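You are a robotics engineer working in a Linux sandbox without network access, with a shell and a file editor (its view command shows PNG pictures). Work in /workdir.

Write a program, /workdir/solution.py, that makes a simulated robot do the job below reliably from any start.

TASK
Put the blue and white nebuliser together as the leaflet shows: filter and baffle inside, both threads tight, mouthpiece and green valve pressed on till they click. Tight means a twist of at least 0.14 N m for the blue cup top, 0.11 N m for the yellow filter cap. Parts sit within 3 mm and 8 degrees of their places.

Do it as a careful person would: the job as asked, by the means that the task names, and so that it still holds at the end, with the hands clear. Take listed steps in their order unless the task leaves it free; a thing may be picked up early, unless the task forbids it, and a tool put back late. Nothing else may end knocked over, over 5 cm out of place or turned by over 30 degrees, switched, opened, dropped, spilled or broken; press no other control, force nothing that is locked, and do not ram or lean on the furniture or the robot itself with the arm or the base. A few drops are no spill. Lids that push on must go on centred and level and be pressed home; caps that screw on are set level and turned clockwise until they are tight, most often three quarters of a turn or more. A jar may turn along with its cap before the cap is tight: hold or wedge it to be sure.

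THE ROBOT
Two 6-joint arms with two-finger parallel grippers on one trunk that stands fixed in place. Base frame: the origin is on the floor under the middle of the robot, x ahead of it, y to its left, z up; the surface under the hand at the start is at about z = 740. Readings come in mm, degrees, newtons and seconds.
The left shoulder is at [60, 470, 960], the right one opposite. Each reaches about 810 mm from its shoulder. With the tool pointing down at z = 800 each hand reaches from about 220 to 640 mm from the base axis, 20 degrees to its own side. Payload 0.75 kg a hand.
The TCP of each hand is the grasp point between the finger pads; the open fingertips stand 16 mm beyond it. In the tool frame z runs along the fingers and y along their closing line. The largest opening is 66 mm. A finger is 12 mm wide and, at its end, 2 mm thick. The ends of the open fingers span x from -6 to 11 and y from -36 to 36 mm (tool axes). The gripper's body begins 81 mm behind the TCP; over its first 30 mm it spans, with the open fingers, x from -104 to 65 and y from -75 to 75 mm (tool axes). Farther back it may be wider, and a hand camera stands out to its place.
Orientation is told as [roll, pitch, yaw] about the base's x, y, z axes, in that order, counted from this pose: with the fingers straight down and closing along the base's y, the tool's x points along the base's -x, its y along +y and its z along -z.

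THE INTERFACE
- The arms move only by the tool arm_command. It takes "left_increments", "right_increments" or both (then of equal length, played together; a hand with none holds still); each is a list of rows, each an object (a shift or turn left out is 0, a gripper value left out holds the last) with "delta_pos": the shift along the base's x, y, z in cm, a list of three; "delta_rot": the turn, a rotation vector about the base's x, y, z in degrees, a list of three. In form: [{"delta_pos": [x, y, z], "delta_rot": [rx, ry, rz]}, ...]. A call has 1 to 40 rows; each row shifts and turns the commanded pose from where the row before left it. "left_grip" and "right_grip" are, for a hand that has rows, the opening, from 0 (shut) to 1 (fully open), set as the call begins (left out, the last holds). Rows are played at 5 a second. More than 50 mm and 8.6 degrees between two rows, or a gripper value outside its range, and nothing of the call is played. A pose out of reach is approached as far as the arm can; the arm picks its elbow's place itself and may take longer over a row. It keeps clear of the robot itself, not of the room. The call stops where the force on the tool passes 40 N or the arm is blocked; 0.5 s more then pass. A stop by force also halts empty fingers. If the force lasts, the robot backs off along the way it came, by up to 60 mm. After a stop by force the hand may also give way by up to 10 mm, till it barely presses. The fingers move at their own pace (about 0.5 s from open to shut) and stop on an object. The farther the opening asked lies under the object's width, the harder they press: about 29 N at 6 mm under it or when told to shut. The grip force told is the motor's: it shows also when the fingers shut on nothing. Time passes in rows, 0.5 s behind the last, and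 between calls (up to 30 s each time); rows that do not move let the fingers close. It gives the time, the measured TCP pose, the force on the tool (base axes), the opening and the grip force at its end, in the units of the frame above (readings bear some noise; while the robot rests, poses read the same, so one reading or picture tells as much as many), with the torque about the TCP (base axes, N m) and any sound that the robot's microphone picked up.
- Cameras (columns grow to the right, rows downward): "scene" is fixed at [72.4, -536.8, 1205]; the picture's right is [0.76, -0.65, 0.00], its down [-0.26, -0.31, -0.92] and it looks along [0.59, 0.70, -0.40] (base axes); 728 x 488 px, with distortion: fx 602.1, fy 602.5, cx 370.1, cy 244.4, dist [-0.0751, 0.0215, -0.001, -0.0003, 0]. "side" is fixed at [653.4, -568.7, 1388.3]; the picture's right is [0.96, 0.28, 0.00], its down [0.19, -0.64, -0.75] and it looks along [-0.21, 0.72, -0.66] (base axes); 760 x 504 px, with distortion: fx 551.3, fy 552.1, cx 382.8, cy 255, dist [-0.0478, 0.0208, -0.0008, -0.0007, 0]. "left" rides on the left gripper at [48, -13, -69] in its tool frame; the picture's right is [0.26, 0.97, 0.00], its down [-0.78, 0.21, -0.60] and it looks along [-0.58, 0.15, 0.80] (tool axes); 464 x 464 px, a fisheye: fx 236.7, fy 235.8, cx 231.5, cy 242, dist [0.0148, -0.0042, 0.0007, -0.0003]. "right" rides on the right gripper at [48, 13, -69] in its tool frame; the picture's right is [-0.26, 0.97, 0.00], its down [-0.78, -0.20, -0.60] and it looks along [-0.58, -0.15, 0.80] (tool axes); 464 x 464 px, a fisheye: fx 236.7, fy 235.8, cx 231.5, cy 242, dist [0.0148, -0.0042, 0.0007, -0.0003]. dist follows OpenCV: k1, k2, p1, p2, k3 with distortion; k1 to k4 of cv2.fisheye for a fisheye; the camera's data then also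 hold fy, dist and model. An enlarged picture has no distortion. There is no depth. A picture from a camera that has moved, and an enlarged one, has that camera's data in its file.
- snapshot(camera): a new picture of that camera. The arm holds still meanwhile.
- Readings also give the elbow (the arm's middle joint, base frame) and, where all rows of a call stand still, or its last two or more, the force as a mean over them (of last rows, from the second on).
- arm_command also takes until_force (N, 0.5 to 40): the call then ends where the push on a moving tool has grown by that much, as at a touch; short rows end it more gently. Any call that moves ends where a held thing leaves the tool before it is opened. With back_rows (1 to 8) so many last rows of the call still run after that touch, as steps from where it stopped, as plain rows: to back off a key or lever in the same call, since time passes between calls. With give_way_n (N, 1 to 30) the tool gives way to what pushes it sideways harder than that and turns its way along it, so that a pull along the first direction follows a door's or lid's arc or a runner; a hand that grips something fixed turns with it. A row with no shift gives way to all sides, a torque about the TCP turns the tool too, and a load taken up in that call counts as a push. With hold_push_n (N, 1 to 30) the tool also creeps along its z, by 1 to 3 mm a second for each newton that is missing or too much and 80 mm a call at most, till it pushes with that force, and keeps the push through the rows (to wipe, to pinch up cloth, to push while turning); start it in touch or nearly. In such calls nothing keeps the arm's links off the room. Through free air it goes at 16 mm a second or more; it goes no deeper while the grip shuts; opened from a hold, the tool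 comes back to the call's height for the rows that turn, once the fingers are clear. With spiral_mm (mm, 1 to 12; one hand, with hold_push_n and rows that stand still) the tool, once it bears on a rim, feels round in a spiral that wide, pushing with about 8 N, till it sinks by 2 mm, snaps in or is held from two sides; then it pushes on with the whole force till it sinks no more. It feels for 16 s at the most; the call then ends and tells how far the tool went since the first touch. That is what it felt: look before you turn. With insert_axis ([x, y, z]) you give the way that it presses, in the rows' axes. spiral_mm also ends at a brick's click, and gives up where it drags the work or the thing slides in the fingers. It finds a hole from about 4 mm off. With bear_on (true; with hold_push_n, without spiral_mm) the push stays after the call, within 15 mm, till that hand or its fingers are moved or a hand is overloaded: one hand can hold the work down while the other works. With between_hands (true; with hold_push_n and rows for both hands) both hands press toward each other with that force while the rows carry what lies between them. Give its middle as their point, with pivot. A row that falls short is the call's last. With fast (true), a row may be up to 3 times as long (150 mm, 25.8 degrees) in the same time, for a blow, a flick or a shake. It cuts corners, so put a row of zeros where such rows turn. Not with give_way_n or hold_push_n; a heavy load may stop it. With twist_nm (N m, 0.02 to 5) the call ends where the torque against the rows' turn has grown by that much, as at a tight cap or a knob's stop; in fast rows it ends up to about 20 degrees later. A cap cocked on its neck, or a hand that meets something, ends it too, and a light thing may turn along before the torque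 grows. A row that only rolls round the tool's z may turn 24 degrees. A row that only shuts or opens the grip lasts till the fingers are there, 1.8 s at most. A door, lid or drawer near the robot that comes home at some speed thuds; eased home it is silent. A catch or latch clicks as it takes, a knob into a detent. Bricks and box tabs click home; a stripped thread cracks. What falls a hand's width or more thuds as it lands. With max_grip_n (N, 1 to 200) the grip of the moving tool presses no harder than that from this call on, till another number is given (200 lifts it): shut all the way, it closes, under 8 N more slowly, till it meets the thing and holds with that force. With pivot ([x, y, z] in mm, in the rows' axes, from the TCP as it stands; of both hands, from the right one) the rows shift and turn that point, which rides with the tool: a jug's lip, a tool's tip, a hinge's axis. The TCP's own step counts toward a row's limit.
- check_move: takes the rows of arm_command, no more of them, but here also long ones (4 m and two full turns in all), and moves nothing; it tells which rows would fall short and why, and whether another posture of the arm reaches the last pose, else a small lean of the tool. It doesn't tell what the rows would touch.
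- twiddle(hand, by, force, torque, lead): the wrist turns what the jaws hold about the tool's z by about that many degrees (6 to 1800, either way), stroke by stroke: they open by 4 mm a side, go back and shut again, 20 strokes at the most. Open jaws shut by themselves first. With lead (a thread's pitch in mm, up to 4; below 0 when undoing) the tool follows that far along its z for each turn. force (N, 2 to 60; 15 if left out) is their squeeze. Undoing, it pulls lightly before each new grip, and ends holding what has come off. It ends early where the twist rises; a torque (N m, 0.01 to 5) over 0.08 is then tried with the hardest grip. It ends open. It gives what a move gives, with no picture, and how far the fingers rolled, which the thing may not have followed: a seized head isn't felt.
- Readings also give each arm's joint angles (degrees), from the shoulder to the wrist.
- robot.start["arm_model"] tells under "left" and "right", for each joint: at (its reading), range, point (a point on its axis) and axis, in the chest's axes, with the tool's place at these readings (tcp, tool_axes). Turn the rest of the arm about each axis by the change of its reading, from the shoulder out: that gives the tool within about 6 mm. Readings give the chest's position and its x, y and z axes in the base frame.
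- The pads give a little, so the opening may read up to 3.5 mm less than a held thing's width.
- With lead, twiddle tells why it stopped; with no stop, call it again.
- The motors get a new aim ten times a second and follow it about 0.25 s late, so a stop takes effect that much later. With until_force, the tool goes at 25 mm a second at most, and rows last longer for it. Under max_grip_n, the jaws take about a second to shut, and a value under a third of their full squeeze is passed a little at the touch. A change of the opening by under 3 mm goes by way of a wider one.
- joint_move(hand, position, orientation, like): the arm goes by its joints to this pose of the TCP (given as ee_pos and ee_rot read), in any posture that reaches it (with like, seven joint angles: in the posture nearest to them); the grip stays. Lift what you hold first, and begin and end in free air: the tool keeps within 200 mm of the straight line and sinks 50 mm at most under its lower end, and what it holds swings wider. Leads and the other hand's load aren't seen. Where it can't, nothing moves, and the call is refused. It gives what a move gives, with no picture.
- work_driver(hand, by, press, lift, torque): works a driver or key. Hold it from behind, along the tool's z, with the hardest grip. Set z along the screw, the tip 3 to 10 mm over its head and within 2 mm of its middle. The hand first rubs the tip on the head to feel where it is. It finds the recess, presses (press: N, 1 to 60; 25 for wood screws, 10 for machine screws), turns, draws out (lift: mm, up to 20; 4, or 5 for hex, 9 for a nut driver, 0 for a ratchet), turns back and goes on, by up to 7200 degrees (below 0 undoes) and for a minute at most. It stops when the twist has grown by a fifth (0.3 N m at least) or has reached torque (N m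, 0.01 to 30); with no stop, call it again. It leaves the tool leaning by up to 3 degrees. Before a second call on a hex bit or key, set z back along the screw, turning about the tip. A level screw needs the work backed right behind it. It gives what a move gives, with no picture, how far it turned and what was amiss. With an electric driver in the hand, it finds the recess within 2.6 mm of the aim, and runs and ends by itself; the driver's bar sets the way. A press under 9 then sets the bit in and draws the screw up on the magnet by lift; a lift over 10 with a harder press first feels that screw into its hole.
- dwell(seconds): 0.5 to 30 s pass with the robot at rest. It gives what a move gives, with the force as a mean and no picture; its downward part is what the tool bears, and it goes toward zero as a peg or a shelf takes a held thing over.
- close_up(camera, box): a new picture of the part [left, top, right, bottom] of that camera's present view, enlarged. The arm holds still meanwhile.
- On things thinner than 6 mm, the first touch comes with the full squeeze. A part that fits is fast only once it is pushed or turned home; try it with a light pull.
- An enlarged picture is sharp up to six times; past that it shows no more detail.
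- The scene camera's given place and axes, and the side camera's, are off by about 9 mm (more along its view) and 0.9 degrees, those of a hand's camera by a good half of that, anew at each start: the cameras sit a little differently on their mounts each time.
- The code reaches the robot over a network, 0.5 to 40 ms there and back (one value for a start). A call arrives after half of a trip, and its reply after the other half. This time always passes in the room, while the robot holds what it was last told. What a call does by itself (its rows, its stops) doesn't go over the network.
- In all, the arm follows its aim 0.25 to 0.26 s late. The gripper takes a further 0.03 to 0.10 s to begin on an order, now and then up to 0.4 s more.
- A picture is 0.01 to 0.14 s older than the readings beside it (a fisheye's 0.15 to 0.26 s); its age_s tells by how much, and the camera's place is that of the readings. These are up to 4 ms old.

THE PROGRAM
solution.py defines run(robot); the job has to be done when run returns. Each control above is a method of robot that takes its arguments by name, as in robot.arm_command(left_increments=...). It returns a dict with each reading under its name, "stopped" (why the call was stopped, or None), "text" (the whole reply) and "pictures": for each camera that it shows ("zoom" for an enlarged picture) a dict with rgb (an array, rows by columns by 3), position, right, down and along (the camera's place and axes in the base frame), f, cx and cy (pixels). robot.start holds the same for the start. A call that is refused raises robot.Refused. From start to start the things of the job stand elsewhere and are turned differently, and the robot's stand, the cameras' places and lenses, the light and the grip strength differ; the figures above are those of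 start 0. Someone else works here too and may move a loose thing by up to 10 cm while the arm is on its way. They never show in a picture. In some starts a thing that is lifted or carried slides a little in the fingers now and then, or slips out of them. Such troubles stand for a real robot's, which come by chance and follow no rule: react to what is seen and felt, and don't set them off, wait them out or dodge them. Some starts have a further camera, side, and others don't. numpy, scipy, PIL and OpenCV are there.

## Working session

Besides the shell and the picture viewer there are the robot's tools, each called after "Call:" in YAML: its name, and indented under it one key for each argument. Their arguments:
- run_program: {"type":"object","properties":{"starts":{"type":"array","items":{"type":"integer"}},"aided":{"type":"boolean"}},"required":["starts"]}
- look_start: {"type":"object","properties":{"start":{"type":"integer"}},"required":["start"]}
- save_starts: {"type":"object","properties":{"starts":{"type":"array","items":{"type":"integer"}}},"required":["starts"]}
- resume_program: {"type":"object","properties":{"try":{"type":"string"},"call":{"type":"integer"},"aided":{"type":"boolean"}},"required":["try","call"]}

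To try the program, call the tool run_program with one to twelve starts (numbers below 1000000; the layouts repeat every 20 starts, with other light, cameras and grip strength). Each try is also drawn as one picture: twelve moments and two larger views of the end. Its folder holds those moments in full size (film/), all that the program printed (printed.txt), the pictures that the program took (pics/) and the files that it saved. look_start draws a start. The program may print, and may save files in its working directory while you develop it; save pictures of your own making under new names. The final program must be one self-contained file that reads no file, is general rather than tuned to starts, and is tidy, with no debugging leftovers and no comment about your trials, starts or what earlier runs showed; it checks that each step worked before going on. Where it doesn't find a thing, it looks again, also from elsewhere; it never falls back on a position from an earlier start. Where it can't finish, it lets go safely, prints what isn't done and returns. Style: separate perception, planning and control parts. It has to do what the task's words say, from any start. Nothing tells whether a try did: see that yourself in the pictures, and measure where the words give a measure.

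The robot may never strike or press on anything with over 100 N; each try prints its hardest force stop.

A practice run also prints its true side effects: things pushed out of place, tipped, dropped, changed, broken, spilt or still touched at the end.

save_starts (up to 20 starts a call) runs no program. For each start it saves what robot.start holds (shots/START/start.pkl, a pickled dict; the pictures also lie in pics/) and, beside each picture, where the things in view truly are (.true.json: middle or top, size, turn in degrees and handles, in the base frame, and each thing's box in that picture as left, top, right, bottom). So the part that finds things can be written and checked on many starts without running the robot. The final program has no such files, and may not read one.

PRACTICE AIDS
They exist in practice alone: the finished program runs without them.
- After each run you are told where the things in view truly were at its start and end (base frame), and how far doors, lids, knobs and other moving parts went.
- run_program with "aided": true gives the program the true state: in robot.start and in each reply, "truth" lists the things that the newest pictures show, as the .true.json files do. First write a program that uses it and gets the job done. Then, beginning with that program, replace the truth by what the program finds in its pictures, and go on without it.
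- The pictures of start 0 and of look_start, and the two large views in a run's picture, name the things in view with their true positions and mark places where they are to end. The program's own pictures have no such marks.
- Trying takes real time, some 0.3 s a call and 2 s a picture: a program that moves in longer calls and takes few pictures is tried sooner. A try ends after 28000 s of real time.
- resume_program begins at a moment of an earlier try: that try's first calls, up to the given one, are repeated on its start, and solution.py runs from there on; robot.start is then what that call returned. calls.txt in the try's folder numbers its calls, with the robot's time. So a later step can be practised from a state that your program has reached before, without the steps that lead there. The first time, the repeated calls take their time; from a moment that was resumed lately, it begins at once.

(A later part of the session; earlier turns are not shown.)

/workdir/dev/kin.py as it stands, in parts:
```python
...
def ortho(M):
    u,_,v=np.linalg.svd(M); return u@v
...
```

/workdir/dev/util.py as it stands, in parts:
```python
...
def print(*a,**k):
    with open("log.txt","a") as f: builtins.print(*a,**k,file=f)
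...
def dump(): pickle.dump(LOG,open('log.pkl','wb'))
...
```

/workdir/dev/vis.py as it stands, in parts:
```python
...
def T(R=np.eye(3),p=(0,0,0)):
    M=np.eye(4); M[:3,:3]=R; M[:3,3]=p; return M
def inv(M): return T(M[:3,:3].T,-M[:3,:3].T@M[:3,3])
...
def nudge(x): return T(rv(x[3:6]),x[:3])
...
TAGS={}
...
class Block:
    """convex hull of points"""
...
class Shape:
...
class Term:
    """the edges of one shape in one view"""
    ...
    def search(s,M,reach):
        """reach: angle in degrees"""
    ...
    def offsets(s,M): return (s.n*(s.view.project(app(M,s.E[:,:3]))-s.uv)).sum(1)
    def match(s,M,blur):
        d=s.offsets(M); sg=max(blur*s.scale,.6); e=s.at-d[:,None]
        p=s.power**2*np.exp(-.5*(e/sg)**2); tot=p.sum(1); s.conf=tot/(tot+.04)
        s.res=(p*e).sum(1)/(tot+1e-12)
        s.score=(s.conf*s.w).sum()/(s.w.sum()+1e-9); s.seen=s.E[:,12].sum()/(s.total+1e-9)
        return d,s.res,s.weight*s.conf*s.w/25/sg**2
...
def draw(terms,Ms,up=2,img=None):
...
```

```bash
cd /workdir; cat dev/vis.py dev/shapes.py
```

```text
import numpy as np, cv2
from scipy.spatial import ConvexHull
from kin import rv, lg, ortho
UP=np.array([0,0,1.])
def T(R=np.eye(3),p=(0,0,0)):
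    M=np.eye(4); M[:3,:3]=R; M[:3,3]=p; return M
def inv(M): return T(M[:3,:3].T,-M[:3,:3].T@M[:3,3])
def app(M,P): return np.asarray(P,float)@M[:3,:3].T+M[:3,3]
def unit(v): return v/(np.linalg.norm(v,axis=-1,keepdims=True)+1e-12)
def nudge(x): return T(rv(x[3:6]),x[:3])
def upright(x,y,z,yaw=0.): return T(rv([0,0,yaw]),[x,y,z])

class View:
    def __init__(s,pic):
        s.rgb=pic['rgb']; s.h,s.w=s.rgb.shape[:2]
        s.pose=T(ortho(np.array([pic['right'],pic['down'],pic['along']],float).T),pic['position'])
        s.f=np.array([pic['f'],pic.get('fy',pic['f'])]); s.c=np.array([pic['cx'],pic['cy']])
        s.fish=pic.get('model')=='fisheye'; s.k=pic.get('dist')
        g=np.log(cv2.GaussianBlur(s.rgb.astype(np.float32),(0,0),0.7)+12)
        s.tone=cv2.merge([g.mean(2),g[...,0]-g[...,2],g[...,1]-(g[...,0]+g[...,2])/2])
        s.free=np.zeros((s.h,s.w),np.uint8); s.free[3:-3,3:-3]=1
        if s.fish:
            v,u=np.mgrid[:s.h,:s.w]; s.free[np.hypot(u-s.c[0],v-s.c[1])>1.05*s.f[0]]=0
    def project(s,P):
        x,y,z=P[...,0],P[...,1],P[...,2]
        if s.fish:
            r=np.hypot(x,y)+1e-9; a=np.arctan2(r,z); b=a*a; k=s.k
            g=a*(1+b*(k[0]+b*(k[1]+b*(k[2]+b*k[3]))))/r
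            return np.stack([x*g,y*g],-1)*s.f+s.c
        z=np.maximum(z,1.); x=x/z; y=y/z
        if s.k is not None:
            k1,k2,p1,p2,k3=s.k; r=np.minimum(x*x+y*y,2); g=1+r*(k1+r*(k2+r*k3))
            x,y=x*g+2*p1*x*y+p2*(r+2*x*x),y*g+p1*(r+2*y*y)+2*p2*x*y
        return np.stack([x,y],-1)*s.f+s.c
    def ray(s,uv):
        uv=np.asarray(uv,np.float64).reshape(-1,2); m=(uv-s.c)/s.f
        if s.fish:
            r=np.hypot(*m.T)+1e-9; a=r.copy(); k=s.k
            for _ in range(5): b=a*a; a=r/(1+b*(k[0]+b*(k[1]+b*(k[2]+b*k[3]))))
            return np.c_[m*(np.sin(a)/r)[:,None],np.cos(a)]
        if s.k is not None: m=cv2.undistortPoints(m[:,None],np.eye(3),np.array(s.k,float))[:,0]
        return unit(np.c_[m,np.ones(len(m))])
    def sample(s,uv,img=None):
        uv=uv.astype(np.float32)
        return cv2.remap(s.tone if img is None else img,uv[...,0],uv[...,1],cv2.INTER_LINEAR,borderMode=cv2.BORDER_REPLICATE)
    def inside(s,uv,mask):
        u=np.clip(np.round(uv[...,0]),0,s.w-1).astype(int); v=np.clip(np.round(uv[...,1]),0,s.h-1).astype(int)
        return mask[v,u]>0
    def cover(s,shape,M,grow=0):
        m=np.zeros((s.h,s.w),np.uint8)
        for hull in shape.hulls:
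            P=app(M,hull); P=P[P[:,2]>3]
            if len(P)>2:
                uv=np.clip(s.project(P),-4000,4000)
                cv2.fillConvexPoly(m,cv2.convexHull(np.round(uv).astype(np.int32)),1)
        return cv2.dilate(m,cv2.getStructuringElement(cv2.MORPH_ELLIPSE,(2*grow+1,)*2)) if grow else m

ANY=(0,0,0)
KEYS=dict(white=(1,-.6,0),blue=(0,-1,0),yellow=(0,.7,.7),orange=(0,1,-.3),green=(0,0,1),clear=(0,-.8,1),dark=(-1,0,0),grey=(0,-1,0),plain=ANY)
def key(name): return unit(np.array(KEYS[name],float))

class Lathe:
    """profile rows: r, z, crease weight"""
    def __init__(s,profile,colour,at=(0,0,0),core=(0,0),name='',solid=True,outline=1.):
        p=np.array(profile,float); s.r,s.z,s.crease=p.T; s.at=np.array(at,float); s.core=np.array(core,float)
        s.key=key(colour); s.name=name; s.outline=outline
        s.normal=unit(np.c_[np.diff(s.z),-np.diff(s.r)])
        s.grid=np.zeros((int((s.z.max()-s.z.min())*10)+12,int(s.r.max()*10)+8),np.uint8); s.z0=s.z.min()-.5
        pts=np.c_[s.r*10,(s.z-s.z0)*10]; pts[s.r==0,0]=-5
        if solid:
            cv2.fillPoly(s.grid,[np.round(pts).astype(np.int32)],1); s.grid=cv2.erode(s.grid,np.ones((5,5),np.uint8))
        s.base,s.out,s.share=perimeter(s.core,s.r.max())
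        ring=lambda i:s.at+s.base+s.r[i]*s.out+s.z[i]*UP
        s.hulls=[np.r_[ring(i),ring(i+1)] for i in range(len(p)-1) if s.normal[i,0]>.01]
    def contains(s,P):
        Q=P-s.at; d=np.abs(Q[...,:2])-s.core
        r=np.hypot(np.maximum(d[...,0],0),np.maximum(d[...,1],0))
        return s.grid[np.clip((Q[...,2]-s.z0)*10,0,len(s.grid)-1).astype(int),np.minimum(r*10,s.grid.shape[1]-1).astype(int)]>0
    def edges(s,eye):
        eye=eye-s.at; rel=eye-s.base; far=(rel*s.out).sum(1); out=[]
        facing=[nr*(far-s.r[i])+nz*(eye[2]-s.z[i])>0 for i,(nr,nz) in enumerate(s.normal)]
        along=np.cross(UP,s.out)
        for i in range(1,len(s.r)-1):
            a,b=s.normal[i-1],s.normal[i]; m=a+b; convex=a[0]*b[1]-a[1]*b[0]>0
            rim=(facing[i-1]!=facing[i])&convex; fold=facing[i-1]&facing[i]&(s.crease[i]>0)
            P=s.at+s.base+s.r[i]*s.out+s.z[i]*UP; N=m[0]*s.out+m[1]*UP
            length=s.share[:,0]+s.r[i]*s.share[:,1]
            for sel,k,w in((rim,s.key,s.outline),(fold,ANY,s.crease[i])):
                if sel.any(): out.append(pack(P[sel],along[sel],N[sel],k,w*length[sel],(s.name,i,i),s.out[sel],0))
        for corner in ([(1,1),(1,-1),(-1,1),(-1,-1)] if s.core.any() else [(0,0)]):
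            c=np.r_[s.core*corner,0]; e=eye-c; D=np.hypot(e[0],e[1])+1e-9
            for i,(nr,nz) in enumerate(s.normal):
                if nr<.05: continue
                cs=(s.r[i]-nz*(e[2]-s.z[i])/nr)/D
                if abs(cs)>=1: continue
                dr,dz=s.r[i+1]-s.r[i],s.z[i+1]-s.z[i]; L=np.hypot(dr,dz); n=int(np.ceil(L/1.5)); t=(np.arange(n)+.5)/n
                for sg in(1,-1):
                    a=np.arctan2(e[1],e[0])+sg*np.arccos(cs); u=np.array([np.cos(a),np.sin(a),0])
                    if (u[:2]*corner<0).any(): continue
                    P=s.at+c+np.outer(s.r[i]+t*dr,u)+np.outer(s.z[i]+t*dz,UP)
                    out.append(pack(P,(dr*u+dz*UP)/L,nr*u+nz*UP,s.key,s.outline*L/n,(s.name,i,i+1),u,t))
        return out
def perimeter(core,r):
    n=int(np.clip(r*.9,7,16)); base=[];out=[];share=[]
    signs=[(1,1),(-1,1),(-1,-1),(1,-1)]
    for k in range(4):
        c,d=core*signs[k],core*signs[(k+1)%4]
        for a in (k+(np.arange(n)+.5)/n)*np.pi/2: base.append(c); out.append((np.cos(a),np.sin(a))); share.append((0,np.pi/2/n))
        L=np.linalg.norm(d-c); m=int(np.ceil(L/4)); a=(k+1)*np.pi/2
        for t in (np.arange(m)+.5)/max(m,1): base.append(c+t*(d-c)); out.append((np.cos(a),np.sin(a))); share.append((L/m,0))
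    z=np.zeros((len(base),1)); return np.c_[base,z],np.c_[out,z],np.array(share)
TAGS={}
def pack(P,tangent,normal,k,weight,tag=None,u=(0,0,0),t=0):
    E=np.empty((len(P),18)); E[:,:3]=P; E[:,3:6]=tangent; E[:,6:9]=normal; E[:,9:12]=k; E[:,12]=weight
    E[:,13]=TAGS.setdefault(tag,len(TAGS)); E[:,14:17]=u; E[:,17]=t
    return E
class Mark:
    """closed line of a colour change; colour lies inside (side=1) or outside (side=-1)"""
    hulls=[]
    def __init__(s,r,at,colour,side=1,core=(0,0),wall=False,name='',weight=1.):
        s.r=r; s.at=np.array(at,float); s.core=np.array(core,float)
        base,s.out,share=perimeter(s.core,r); s.P=base+r*s.out+at; s.wall=wall; s.name=name
        s.E=pack(s.P,np.cross(UP,s.out),side*(UP if wall else s.out),key(colour),weight*(share[:,0]+r*share[:,1]),(name,0,0),s.out,0)
    def contains(s,P): return False
    def edges(s,eye):
        return [s.E[(unit(eye-s.P)*(s.out if s.wall else UP)).sum(1)>.12]]
class Block:
    """convex hull of points"""
    def __init__(s,points,colour,name='',keep=None):
        s.V=np.array(points,float); H=ConvexHull(s.V); s.planes=H.equations; s.key=key(colour); s.name=name
        s.sides=[(*sorted(set(H.simplices[f])&set(H.simplices[g])),f,g) for f,nb in enumerate(H.neighbors) for g in nb if f<g and H.equations[f,:3]@H.equations[g,:3]<.9999]
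        s.hulls=[np.concatenate([np.linspace(s.V[a],s.V[b],8) for a,b,_,_ in s.sides])]; s.keep=keep
    def contains(s,P): return (P@s.planes[:,:3].T+s.planes[:,3]).max(-1)<-.25
    def edges(s,eye):
        facing=s.planes[:,:3]@eye+s.planes[:,3]>0; out=[]
        for a,b,f,g in s.sides:
            if facing[f]!=facing[g]:
                d=s.V[b]-s.V[a]; L=np.linalg.norm(d); n=int(np.ceil(L/1.)); t=(np.arange(n)+.5)/n; P=s.V[a]+np.outer(t,d)
                ok=s.keep(P) if s.keep else slice(None)
                out.append(pack(P,d/L,s.planes[f,:3]+s.planes[g,:3],s.key,L/n,(s.name,a,b),(0,0,0),t)[ok])
        return out
STEPS=0.6*1.13**np.arange(46)
class Shape:
    def __init__(s,*pieces):
        s.pieces=pieces; s.hulls=[h for p in pieces for h in p.hulls]
        s.points=np.concatenate(s.hulls); s.size=np.linalg.norm(np.ptp(s.points,axis=0))
    def hits(s,P,d,pieces):
        Q=P[:,None]+d[:,None]*STEPS[STEPS<s.size][:,None]; h=np.zeros(Q.shape[:2],bool)
        for p in pieces: h|=p.contains(Q)
        return h.any(1)
    def edges(s,eye):
        out=[]
        for p in s.pieces:
            E=p.edges(eye)
            if not E: continue
            E=np.concatenate(E); E=E[E[:,12]>0]
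            E=E[~s.hits(E[:,:3],unit(eye-E[:,:3]),s.pieces)]
            d=unit(E[:,:3]-eye); n=unit(E[:,6:9]-d*(E[:,6:9]*d).sum(1,keepdims=True))
            own=s.hits(E[:,:3]+.4*n,d,[p])&E[:,9:12].any(1)
            E[own,9:12]=0; E[own,12]*=.5; out.append(E)
        return np.concatenate(out)

class Term:
    """the edges of one shape in one view"""
    def __init__(s,view,shape,mask=None,weight=1.):
        s.view=view; s.shape=shape; s.mask=view.free if mask is None else mask; s.weight=weight
    def search(s,M,reach):
        """reach: angle in degrees"""
        v=s.view; E=s.shape.edges(inv(M)[:3,3]); P=app(M,E[:,:3]); uv=v.project(P)
        s.total=E[:,12].sum()
        t=v.project(app(M,E[:,:3]+.05*E[:,3:6]))-uv; n=unit(np.c_[t[:,1],-t[:,0]])
        n*=np.sign((n*(v.project(app(M,E[:,:3]+.05*E[:,6:9]))-uv)).sum(1))[:,None]
        s.scale=v.f[0]*np.pi/180; R=int(max(4,np.ceil(reach*s.scale)))+2
        ok=v.inside(uv,s.mask)&(P[:,2]>10)&(np.linalg.norm(n,axis=1)>.5)
        s.E,s.uv,s.n=E[ok],uv[ok],n[ok]; s.w=s.E[:,12]*np.linalg.norm(t[ok],axis=1)/.05
        s.at=np.zeros((0,1)); s.power=np.zeros((0,1))
        if not ok.any(): return
        o=np.arange(-R,R+1.); line=s.uv[:,None]+s.n[:,None]*o[:,None]; side=np.c_[-s.n[:,1],s.n[:,0]][:,None]*1.5
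        a,b,c=v.sample(line-side),v.sample(line),v.sample(line+side); m=(a+b+c)/3
        d=m[:,:-2]-m[:,2:]; cross=np.linalg.norm((a-c)[:,1:-1],axis=2)
        k=s.E[:,9:12]; size=np.linalg.norm(d*[1,1,1.5],axis=2)
        g=np.where(k.any(1)[:,None],np.minimum(size,2*(d*k[:,None]).sum(2)),size)
        peak=(g[:,1:-1]>g[:,:-2])&(g[:,1:-1]>=g[:,2:])&v.inside(line[:,2:-2],s.mask)
        p=np.where(peak,np.maximum(g[:,1:-1]-.8*cross[:,1:-1]-.012,0),0)
        best=np.argsort(-p,axis=1)[:,:5]; take=lambda A:np.take_along_axis(A,best,1)
        l,mid,r=take(g[:,:-2]),take(g[:,1:-1]),take(g[:,2:]); p=take(p)
        s.at=o[2:-2][best]+np.clip(.5*(l-r)/np.minimum(l-2*mid+r,-1e-6),-.5,.5); s.power=p/(p+.06)
    def offsets(s,M): return (s.n*(s.view.project(app(M,s.E[:,:3]))-s.uv)).sum(1)
    def match(s,M,blur):
        d=s.offsets(M); sg=max(blur*s.scale,.6); e=s.at-d[:,None]
        p=s.power**2*np.exp(-.5*(e/sg)**2); tot=p.sum(1); s.conf=tot/(tot+.04)
        s.res=(p*e).sum(1)/(tot+1e-12)
        s.score=(s.conf*s.w).sum()/(s.w.sum()+1e-9); s.seen=s.E[:,12].sum()/(s.total+1e-9)
        return d,s.res,s.weight*s.conf*s.w/25/sg**2
def align(terms,place,sigma,reaches=(3,1,.4),x=None):
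    sigma=np.array(sigma,float); x=np.zeros(len(sigma)) if x is None else np.array(x,float)
    for reach in reaches:
        for t,M in zip(terms,place(x)): t.search(M,reach)
        for blur in reach*np.array([.5,.4,.3,.25,.2,.15]):
            H=np.diag(sigma**-2.); g=-x/sigma**2
            here=place(x); moved=[place(x+.01*e) for e in np.eye(len(x))]
            for i,t in enumerate(terms):
                d,res,w=t.match(here[i],blur)
                J=np.stack([(t.offsets(m[i])-d)/.01 if not np.array_equal(m[i],here[i]) else 0*d for m in moved],1)
                H+=J.T@(J*w[:,None]); g+=J.T@(w*res)
            x=x+1.3*np.linalg.solve(H,g)
    for t,M in zip(terms,place(x)): t.match(M,reaches[-1]*.25)
    return x,np.linalg.inv(H)
def draw(terms,Ms,up=2,img=None):
    v=terms[0].view; im=cv2.resize(v.rgb,None,fx=up,fy=up,interpolation=cv2.INTER_CUBIC) if img is None else img
    for t,M in zip(terms,Ms):
        if t.view is not v or not len(t.E): continue
        uv=(v.project(app(M,t.E[:,:3]))+.5)*up-.5
        for p,c,k in zip(uv,t.conf,t.E[:,9:12]):
            cv2.circle(im,(int(p[0]*8),int(p[1]*8)),7,((0,255,0) if k.any() else (0,255,255)) if c>.4 else (255,0,0),-1,cv2.LINE_AA,3)
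    return im
from vis import *
G=dict(
 filter=[(0,0,0),(6.9,0,0),(8,1.1,0),(8,22.8,.5),(6.9,24,0),(0,24,0)],
 cap=[(0,23,0),(13,23,0),(13,0,0),(15.2,0,0),(15.9,.7,0),(15.9,23.7,.5),(14.1,27,.5),(0,27,0)],
 cup=[(0,0,0),(12.5,0,0),(13.4,1,0),(13.4,19,0),(20.4,27.5,0),(20.4,51.8,.5),(17.4,51.8,0),(17.2,61.1,0),(16.4,62,0),(15.5,62,.5),(15.5,27,0),(0,27,0)],
 nozzle=[(0,27,0),(4,27,0),(4,44,.5),(2.5,46,.5),(0,46,0)],
 baffle=[(0,0,0),(7.3,0,0),(7.3,19.6,0),(10.4,22.1,0),(10.4,23.9,0),(4.9,28,0),(4.9,48.7,.3),(4,50,.3),(0,50,0)],
 top=[(6.8,26,0),(18,11,0),(18,0,0),(21.4,0,0),(22.4,.8,0),(22.4,12.8,.3),(20.5,17.3,0),(17.2,20.5,0),(12.4,24.3,0),(12.5,28,.5),(9.4,28,0),(9.4,38.8,.3),(8.4,40,0),(6.8,40,1),(6.8,26,0)],
 mouth=[(0,0,0),(12.3,0,0),(13,.6,0),(13,33.5,.5),(7,34,0),(7,41.8,.3),(5.9,43,0),(0,43,0)],
 valve=[(0,0,0),(10.4,0,0),(10.9,.5,0),(10.9,14.4,.5),(9.5,16,.5),(0,16,0)],
 body=[(0,0,0),(22.2,0,0),(23.4,.8,0),(23.4,13,0),(23,13.1,0),(23,60.2,1),(21.8,62,0),(0,62,0)],
 socket=[(8.7,62,0),(11.9,62,0),(11.9,71.7,0),(10.7,73,0),(8.7,73,1),(8.7,62,0)],
 tray=[(0,0,0),(12,0,0),(13.6,3,0),(14,11,0),(13,12.7,0),(11.5,13,0),(10.3,12.7,0),(9.4,11,0),(8,4,0),(0,4,0)],
 ring_out=[(18.3,62,0)],ring_in=[(15.6,62,0)],band=[(23.4,13.1,0)],
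)
AT=dict(socket=np.array([50.,8,0]),hole=np.array([-38.,8,0]),body=np.array([62.,34.5,0]),tray1=np.array([81.,71,0]),tray2=np.array([41.,71,0]))
import os,pickle
if os.path.exists('/workdir/dev/geom.pkl'): G,AT=pickle.load(open('/workdir/dev/geom.pkl','rb'))
def build():
    L=lambda n,c,**k:Lathe(G[n],c,name=n,**k)
    M=lambda n,c,at,**k:Mark(G[n][0][0],at+UP*G[n][0][1],c,name=n,**k)
    core=AT['body'][:2]
    return dict(filter=Shape(L('filter','white')),cap=Shape(L('cap','yellow')),cup=Shape(L('cup','clear')),baffle=Shape(L('baffle','orange')),
      top=Shape(L('top','blue')),mouth=Shape(L('mouth','white')),valve=Shape(L('valve','green')),
      compressor=Shape(L('body','plain',core=core),L('socket','blue',at=AT['socket']),M('ring_out','blue',AT['hole']),M('ring_in','blue',AT['hole'],side=-1),M('band','blue',np.zeros(3),core=core,wall=True)),
      tray1=Shape(L('tray','grey',core=AT['tray1'][:2])),tray2=Shape(L('tray','grey',core=AT['tray2'][:2])))
NAMES={'nebuliser compressor':'compressor','white air filter':'filter','medicine cup':'cup','orange baffle':'baffle','yellow filter cap':'cap','blue cup top':'top','white mouthpiece':'mouth','green valve cap':'valve','nebuliser parts tray':'tray1','air filter tray':'tray2'}
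def true_poses(truth):
    out={}
    for t in truth:
        n=NAMES.get(t['name'])
        if n: out[n]=upright(*t['centre'][:2],t['foot_top_z'][0],t['yaw'])@T(p=[0,{'mouth':17}.get(n,0),0])
    return out
def spout():
    a=np.linspace(0,2*np.pi,28,endpoint=False)
    sec=[np.c_[w*np.cos(a),y+0*a,z+h*np.sin(a)] for y,z,w,h in SPOUT]
    inner=np.array([s[0] for s in SPOUT[:-1]])
    return [Block(np.r_[p,q],'white',name='spout',keep=lambda P:abs(P[:,1,None]-inner).min(1)>.1) for p,q in zip(sec,sec[1:])]
SPOUT=[(-8,23,10,9),(-22,24,10.3,8),(-39,26.5,12.6,6),(-47,27.5,12.5,5)]
FING=np.array([6,1.5,30,-26,30,-26,20,6,6])
def finger(side,F=FING):
    a,t,x1,x2,x3,x4,tb,b,c=F
    P=np.array([(a,0,16),(-a,0,16),(b,t,16),(-c,t,16),(x1,0,-40),(x2,0,-40),(x3,tb,-40),(x4,tb,-40)])*[1,side,1]
    return Block(P,'dark',name='finger',keep=lambda P:P[:,2]>-24)
```

```bash
cd /workdir; cat solution.py; cat /tmp/t3.py /tmp/t4.py /tmp/rect.py
```

```text
import sys; sys.path.insert(0,'/workdir/dev')
from util import *
def run(robot):
    w=W(robot); st=robot.start
    for h,s in(('left',1),('right',-1)):
        goto(w,h,[300,s*300,950],[0,0,0])
    for h,s in(('left',1),('right',-1)):
        goto(w,h,[340,s*200,850],[0,0,0])
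        for g in(1,0.6,0.3,0):
            r=w.arm_command(**{h+'_increments':[{}]*3,h+'_grip':g}); print(g,r[h+'_gripper_width'])
            w.snapshot(camera=h); w.close_up(camera=h,box=[122,110,342,330])
        w.arm_command(**{h+'_increments':[{}]*3,h+'_grip':1})
        for cam in('scene','side'):
            c=st['pictures'][cam]; P=np.array(w.last[h+'_ee_pos'])+[0,0,30]
            u=proj(c,P); d=70*c['f']/np.linalg.norm(P-c['position'])
            try: w.close_up(camera=cam,box=[int(u[0]-d),int(u[1]-d),int(u[0]+d),int(u[1]+d)])
            except robot.Refused as e: print(e)
        for p,r in(([400,s*50,920],[0,0,0]),([400,s*50,860],[0,0,0]),([400,s*50,860],[0,0,s*-40]),([400,s*50,860],[0,0,s*40]),([450,s*120,880],[0,0,0]),([450,s*120,880],[0,-20,0]),([450,s*120,880],[s*-15,0,0]),([500,s*200,850],[0,0,0]),([560,s*220,850],[0,0,0]),([450,s*200,950],[0,0,0])):
            goto(w,h,p,r); w.arm_command(**{h+'_increments':[{}]}); w.snapshot(camera=h)
        goto(w,h,[300,s*300,950],[0,0,0])
    dump()
import sys; sys.path.insert(0,'/workdir/dev')
from shapes import *; from kin import *
from scipy.optimize import least_squares
np.set_printoptions(suppress=True,linewidth=170,precision=2)
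D=[]
for run in('006_start16','006_start6','006_start3'):
    L=pickle.load(open(f'runs/{run}/log.pkl','rb'))
    for h in('left','right'):
        vs=[]
        for n,k,r in L:
            if 'left_ee_pos' in r: last=r
            if n in('close_up','snapshot') and k['camera']==h and len(vs)<6:
                v=View(list(r['pictures'].values())[0]); vs.append((v,last[h+'_gripper_width']))
                mount=inv(T(rotm(last[h+'_ee_rot']),last[h+'_ee_pos']))@v.pose
        D.append(dict(run=run,h=h,vs=vs,mount=mount)); print(mount[:3].ravel())
# manual corners in run 16 left zooms (open 65.7, 39.8, 19.9)
v=[D[0]['vs'][i] for i in(1,3,5)]
def tri(uvs,side):
    A=[];b=[]
    for (vw,w),uv in zip(v,uvs):
        d=D[0]['mount'][:3,:3]@vw.ray(uv)[0]; o=D[0]['mount'][:3,3]-[0,side*w/2,0]; Pm=np.eye(3)-np.outer(d,d); A.append(Pm); b.append(Pm@o)
    return np.linalg.lstsq(np.vstack(A),np.concatenate(b),rcond=None)[0]
print('L tip near inner',tri([(102,198),(161,212),(204,222)],-1),'outer',tri([(97,197),(156,211),(199,221)],-1))
print('R tip near inner',tri([(377,264),(327,252),(288,243)],1),'far',tri([(359,294),(312,284),(274,276)],1))
pickle.dump(D,open('/tmp/D.pkl','wb'))
import sys; sys.path.insert(0,'/workdir/dev')
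from shapes import *; from kin import *; import vis
np.set_printoptions(suppress=True,linewidth=170,precision=2)
D=pickle.load(open('/tmp/D.pkl','rb'))
def nominal(s):
    al=unit(np.array([-48.4,13*s,69.3]))  # placeholder
    return al
F=np.array([5,1.2,30,-22,30,-22,18,5,5.])
for d in D:
    s=1 if d['h']=='left' else -1
    d['mount']=T(ortho(np.array([[.2555*s,-.7775,-.575],[.9668,.2055*s,.152*s],[0,-.5945,.804]])),[48.4,-13*s,-69.3]); d['x']=np.zeros(6)
for it,reach in enumerate([6,6,4,4,3,2,2,1.5,1,1,.6,.6,.4,.4,.3,.3,.3,.3]):
    N=9+6*len(D); H=np.zeros((N,N)); g=np.zeros(N); ims=[]; sc=[]
    for di,d in enumerate(D):
        for vi,(v,w) in enumerate(d['vs']):
            tt=[];MM=[]
            for side in(1,-1):
                B=finger(side,F); t=Term(v,Shape(B)); Mf=lambda x:inv(d['mount']@nudge(x))@T(p=[0,side*w/2,0]); M=Mf(d['x'])
                t.search(M,reach); o,res,wt=t.match(M,reach*.4); tt.append(t); MM.append(M); sc.append(t.score)
                J=np.zeros((len(o),N))
                for k in range(6): J[:,9+6*di+k]=(t.offsets(Mf(d['x']+.01*np.eye(6)[k]))-o)/.01
                JP=np.stack([(t.offsets(M@nudge(.01*np.eye(6)[k]))-o)/.01 for k in range(3)],1)
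                tags={v_:k for k,v_ in vis.TAGS.items()}; ab=np.array([tags[int(x)][1:] for x in t.E[:,13]]); f=t.E[:,17:18]
                for k in range(9):
                    dV=(finger(side,F+.01*np.eye(9)[k]).V-B.V)/.01
                    J[:,k]=(JP*(dV[ab[:,0]]*(1-f)+dV[ab[:,1]]*f)).sum(1)
                H+=J.T@(J*wt[:,None]); g+=J.T@(wt*res)
            if di in(0,3) and vi in(0,1,5): ims.append(draw(tt,MM,1))
    sg=np.r_[1,1,8,8,8,8,8,1,1,np.tile([3,3,3,.3,.3,.3],len(D))]; cur=np.r_[F-[5,1.2,30,-22,30,-22,18,5,5.],np.concatenate([d['x'] for d in D])]
    dx=np.linalg.solve(H+np.diag(sg**-2),g-cur/sg**2); F=F+dx[:9]
    for di,d in enumerate(D): d['x']=d['x']+dx[9+6*di:15+6*di]
    print(it,F,np.mean(sc).round(2))
for d in D: print(d['h'],d['x'],(d['mount']@nudge(d['x']))[:3,3])
cv2.imwrite('/tmp/a.png',np.vstack([np.hstack(ims[:3]),np.hstack(ims[3:])])[...,::-1])
pickle.dump(D,open('/tmp/D2.pkl','wb'))
import sys; sys.path.insert(0,'/workdir/dev')
from vis import *; import pickle
def rect(v,O,ex,ey,xr,yr,sc,grid=5):
    X,Y=np.meshgrid(np.arange(xr[0],xr[1],1/sc),np.arange(yr[1],yr[0],-1/sc))
    uv=v.project(app(inv(v.pose),O+X[...,None]*ex+Y[...,None]*ey)).astype(np.float32)
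    im=cv2.remap(v.rgb,uv[...,0],uv[...,1],cv2.INTER_CUBIC)
    for x in range(int(np.ceil(xr[0]/grid))*grid,xr[1],grid):
        for y in range(int(np.ceil(yr[0]/grid))*grid,yr[1],grid):
            cv2.circle(im,(int(round((x-xr[0])*sc)),int(round((yr[1]-y)*sc))),2 if x%(2*grid)==0 and y%(2*grid)==0 else 1,(255,0,0),-1)
    return im
if __name__=='__main__':
    L=pickle.load(open('runs/004_start16/log.pkl','rb')); Z=[r['pictures']['zoom'] for n,k,r in L if n=='close_up']; tr=L[0][2]['truth']
    ims=[]
    for i in range(1,8):
        v=View(Z[i]); t=tr[i]; O=np.array(t['centre']); O[2]=744
        if i==6: O=O+[18,0,0]
        d=O-v.pose[:3,3]; d[2]=0; d/=np.linalg.norm(d); ex=np.array([d[1],-d[0],0])
        ims.append(rect(v,O,ex,np.array([0,0,1.]),(-30,30),(-15,75),7))
    ims.append(ims[0]*0)
    cv2.imwrite('/tmp/a.png',np.vstack([np.hstack(ims[:4]),np.hstack(ims[4:])])[...,::-1])
```

```bash
cd /workdir; cp /tmp/t3.py dev/fing_data.py; cp /tmp/rect.py dev/rect.py; sed -e 's/\[5,1.2,30,-22,30,-22,18,5,5.\]/[5,1.4,19,-17,19,-17,20,5,5.]/g' -e 's/enumerate(\[6,6,4,4,3,2,2/enumerate([4,4,3,3,2,2,2/' /tmp/t4.py > dev/fing_fit.py; time python dev/fing_fit.py
```

```text
0 [  3.41   1.47  10.67 -10.14  17.74 -17.    19.72   5.13   5.  ] 0.76
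1 [  3.2    1.55   1.67  -9.2   17.29 -17.    21.64   5.63   5.  ] 0.89
2 [  3.09   1.4   -9.74 -10.17  17.47 -17.    22.72   5.87   5.  ] 0.9
3 [  2.61   1.06 -13.85 -10.45  18.2  -17.    22.69   5.94   5.36] 0.91
4 [  2.72   0.97 -11.72 -43.73  18.42 -17.    22.71   5.94   5.41] 0.91
5 [  2.11   0.82 -20.4  -36.8   17.06 -17.    22.69   4.73   3.71] 0.68
6 [  2.05   0.49 -18.89 -20.5   17.74 -17.    22.45   5.41   5.  ] 0.74
7 [  3.01   0.58 -19.04 -13.09  18.24 -17.    22.86   6.12   4.5 ] 0.82
8 [  3.09   0.55 -13.83 -39.59  17.48 -17.    24.     5.93   5.01] 0.76
9 [  2.4    0.49 -14.63 -36.74  16.32 -17.    24.95   5.22   3.78] 0.59
10 [  2.65   0.49 -14.78 -31.38  16.15 -17.    25.64   5.37   4.07] 0.57
11 [  2.84   0.5  -11.57 -26.38  16.19 -17.    25.74   5.46   4.18] 0.58
12 [  3.24   0.57 -11.19 -22.59  16.09 -17.    26.04   5.47   4.71] 0.57
13 [  3.65   0.7   -8.9  -18.6   16.07 -17.    26.05   5.41   5.33] 0.6
14 [  4.07   1.03  -8.4  -16.72  15.97 -17.    25.87   5.09   6.46] 0.64
15 [  4.24   1.41  -7.82 -16.81  15.78 -17.    25.66   4.65   7.38] 0.7
16 [  4.34   1.52  -7.84 -16.82  15.62 -17.    25.68   4.46   7.76] 0.72
17 [  4.37   1.63  -7.51 -16.74  15.58 -17.    25.68   4.38   8.02] 0.72
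left [-1.89 -0.92  0.68  0.49 -0.18 -0.08] [ 48.24 -14.91 -68.21]
right [ 0.05  4.45  3.8   0.33 -0.16  0.32] [ 42.75  11.56 -68.89]
left [-0.38  0.94  9.96 -0.18 -0.13  0.12] [ 41.85 -11.66 -61.86]
right [-3.87  0.23 10.75 -0.55  0.06  0.44] [ 43.03   7.57 -60.79]
left [-4.72 -1.72  4.45 -0.12  0.03  0.05] [ 45.97 -17.24 -64.7 ]
right [ 2.47  4.88  9.55 -0.07 -0.07  0.24] [ 38.48  12.94 -64.53]
real	0m10.256s
user	0m9.884s
sys	0m0.431s
```

View /workdir/start0/pics/000_scene.png

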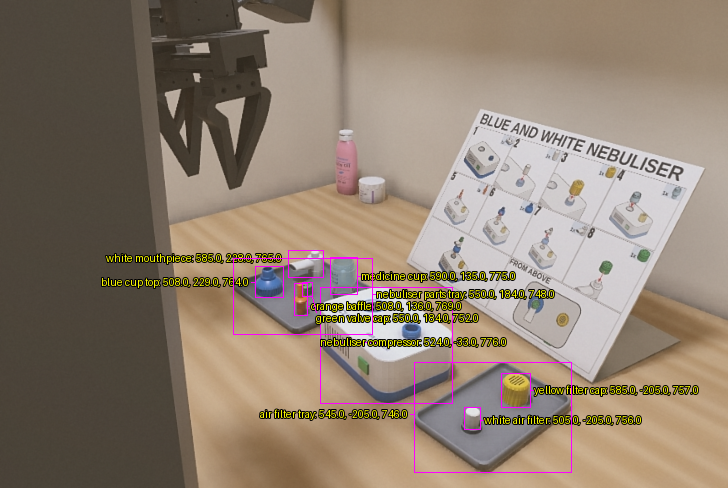

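View /tmp/a.png

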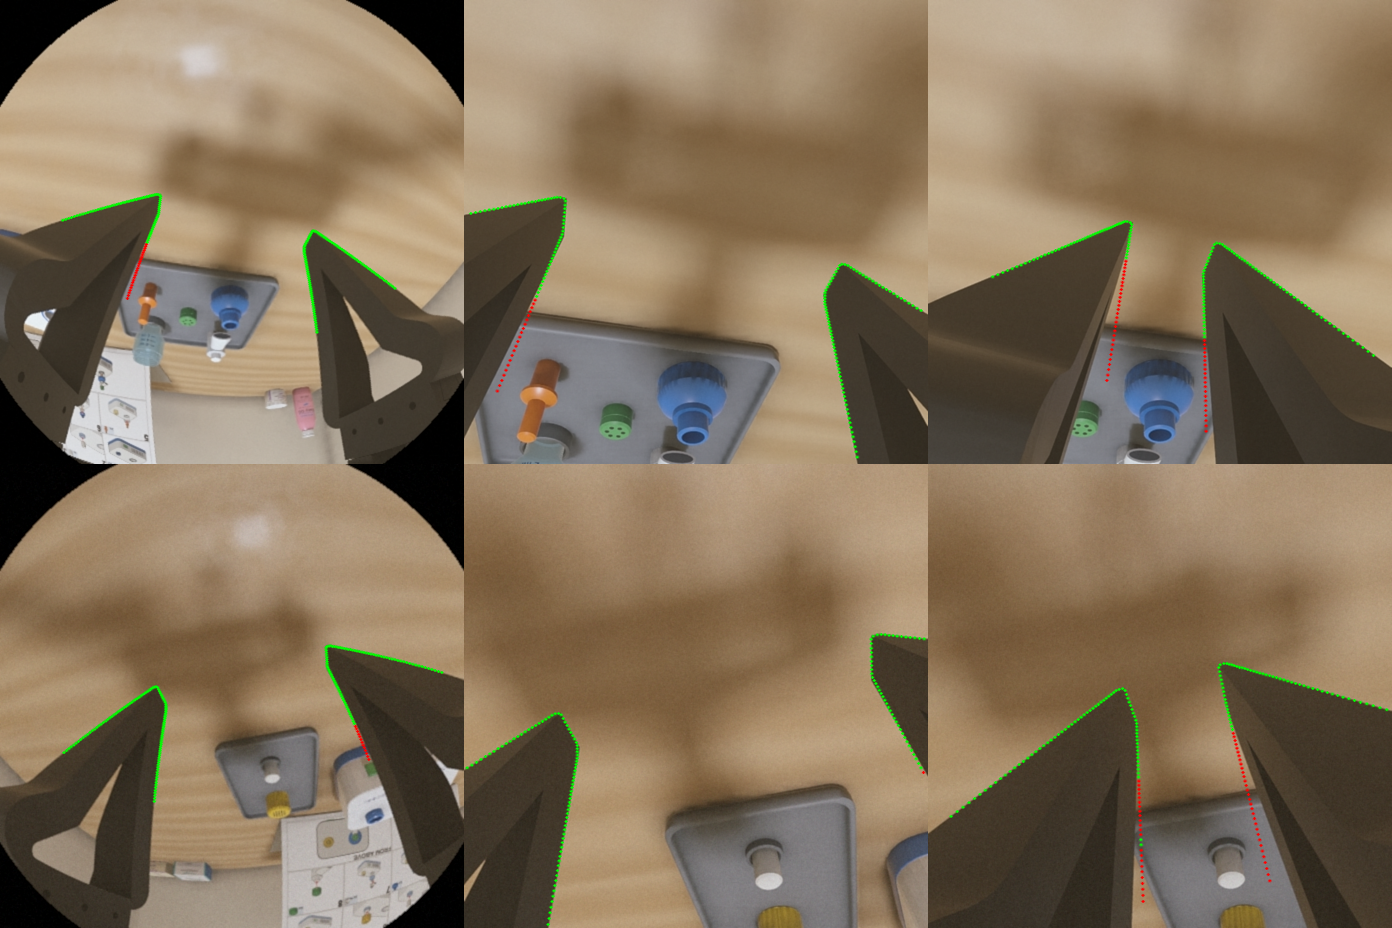

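```bash
cd /workdir; cat > dev/fing_fit.py <<'E'
import sys; sys.path.insert(0,'/workdir/dev')
from shapes import *; from kin import *; import vis
np.set_printoptions(suppress=True,linewidth=170,precision=2)
D=pickle.load(open('/tmp/D.pkl','rb'))
def finger(side,F):
    a,t,x1,x2,x3,y3,b,y0,y1,y2=F
    P=np.array([(a,y0,16),(-a,y0,16),(b,y0+t,16),(-b+.5,y0+t,16),(x1,y1,-40),(x2,y2,-40),(x3,y3,-40),(-3,y3*.8,-40)])*[1,side,1]
    return Block(P,'dark',name='finger',keep=lambda P:P[:,2]>-24)
F0=np.array(eval(sys.argv[1]),float); F=F0.copy(); K=len(F)
for d in D:
    s=1 if d['h']=='left' else -1
    d['mount']=T(ortho(np.array([[.2555*s,-.7775,-.575],[.9668,.2055*s,.152*s],[0,-.5945,.804]])),[48.4,-13*s,-69.3]); d['x']=np.zeros(6)
for it,reach in enumerate([5,5,4,4,3,3,2,2,2,1.5,1.5,1,1,.6,.6,.4,.4,.3,.3,.3,.3]):
    N=K+6*len(D); H=np.zeros((N,N)); g=np.zeros(N); ims=[]; sc=[]
    for di,d in enumerate(D):
        for vi,(v,w) in enumerate(d['vs']):
            tt=[];MM=[]
            for side in(1,-1):
                B=finger(side,F); t=Term(v,Shape(B)); Mf=lambda x:inv(d['mount']@nudge(x))@T(p=[0,side*w/2,0]); M=Mf(d['x'])
                t.search(M,reach); o,res,wt=t.match(M,reach*.4); tt.append(t); MM.append(M); sc.append(t.score)
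                J=np.zeros((len(o),N))
                for k in range(6): J[:,K+6*di+k]=(t.offsets(Mf(d['x']+.01*np.eye(6)[k]))-o)/.01
                JP=np.stack([(t.offsets(M@nudge(.01*np.eye(6)[k]))-o)/.01 for k in range(3)],1)
                tags={v_:k for k,v_ in vis.TAGS.items()}; ab=np.array([tags[int(x)][1:] for x in t.E[:,13]]); f=t.E[:,17:18]
                for k in range(K):
                    dV=(finger(side,F+.01*np.eye(K)[k]).V-B.V)/.01
                    J[:,k]=(JP*(dV[ab[:,0]]*(1-f)+dV[ab[:,1]]*f)).sum(1)
                H+=J.T@(J*wt[:,None]); g+=J.T@(wt*res)
            if di in(0,3) and vi in(0,1,5): ims.append(draw(tt,MM,1))
    sg=np.r_[1,1,8,8,8,8,1,1,4,4,np.tile([3,3,4,.3,.3,.3],len(D))]; cur=np.r_[F-F0,np.concatenate([d['x'] for d in D])]
    dx=np.linalg.solve(H+np.diag(sg**-2),g-cur/sg**2); F=F+dx[:K]
    for di,d in enumerate(D): d['x']=d['x']+dx[K+6*di:K+6+6*di]
    if it%4==0: print(it,F,np.mean(sc).round(2))
for d in D: print(d['h'],d['x'],(d['mount']@nudge(d['x']))[:3,3])
cv2.imwrite('/tmp/a.png',np.vstack([np.hstack(ims[:3]),np.hstack(ims[3:])])[...,::-1])
pickle.dump(D,open('/tmp/D2.pkl','wb'))
E
python dev/fing_fit.py "[5,1.4,15,-10,17,23,5,0,6,6]"
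```

```text
0 [  4.75   1.65  15.   -14.3   15.44  24.57   5.44   1.07   6.     5.79] 0.86
4 [  4.6    1.37  15.   -23.3   17.08  25.17   5.35   0.64   6.     6.37] 0.94
8 [  4.72   1.36  15.   -24.45  16.57  25.56   5.27   0.35   6.     5.84] 0.94
12 [  4.92   1.58  15.   -24.89  16.01  26.12   5.02   0.13   6.     5.6 ] 0.94
16 [  4.99   1.79  15.   -25.18  15.77  26.37   4.85   0.     6.     5.53] 0.93
20 [  5.     1.79  15.   -25.2   15.73  26.46   4.84  -0.01   6.     5.51] 0.93
left [-1.86 -1.4   0.26  0.44 -0.17 -0.05] [ 48.87 -15.05 -68.26]
right [ 0.44  4.05  3.44  0.34 -0.4   0.28] [ 43.16  12.07 -68.94]
left [-0.56  0.52  9.69 -0.17  0.01  0.17] [ 42.29 -11.96 -61.82]
right [-3.7  -0.3  10.51 -0.62 -0.09  0.42] [ 43.54   7.89 -60.67]
left [-4.7  -2.22  4.16 -0.17  0.05  0.1 ] [ 46.53 -17.37 -64.63]
right [ 2.89  4.53  9.31 -0.02 -0.34  0.18] [ 38.79  13.45 -64.51]
```

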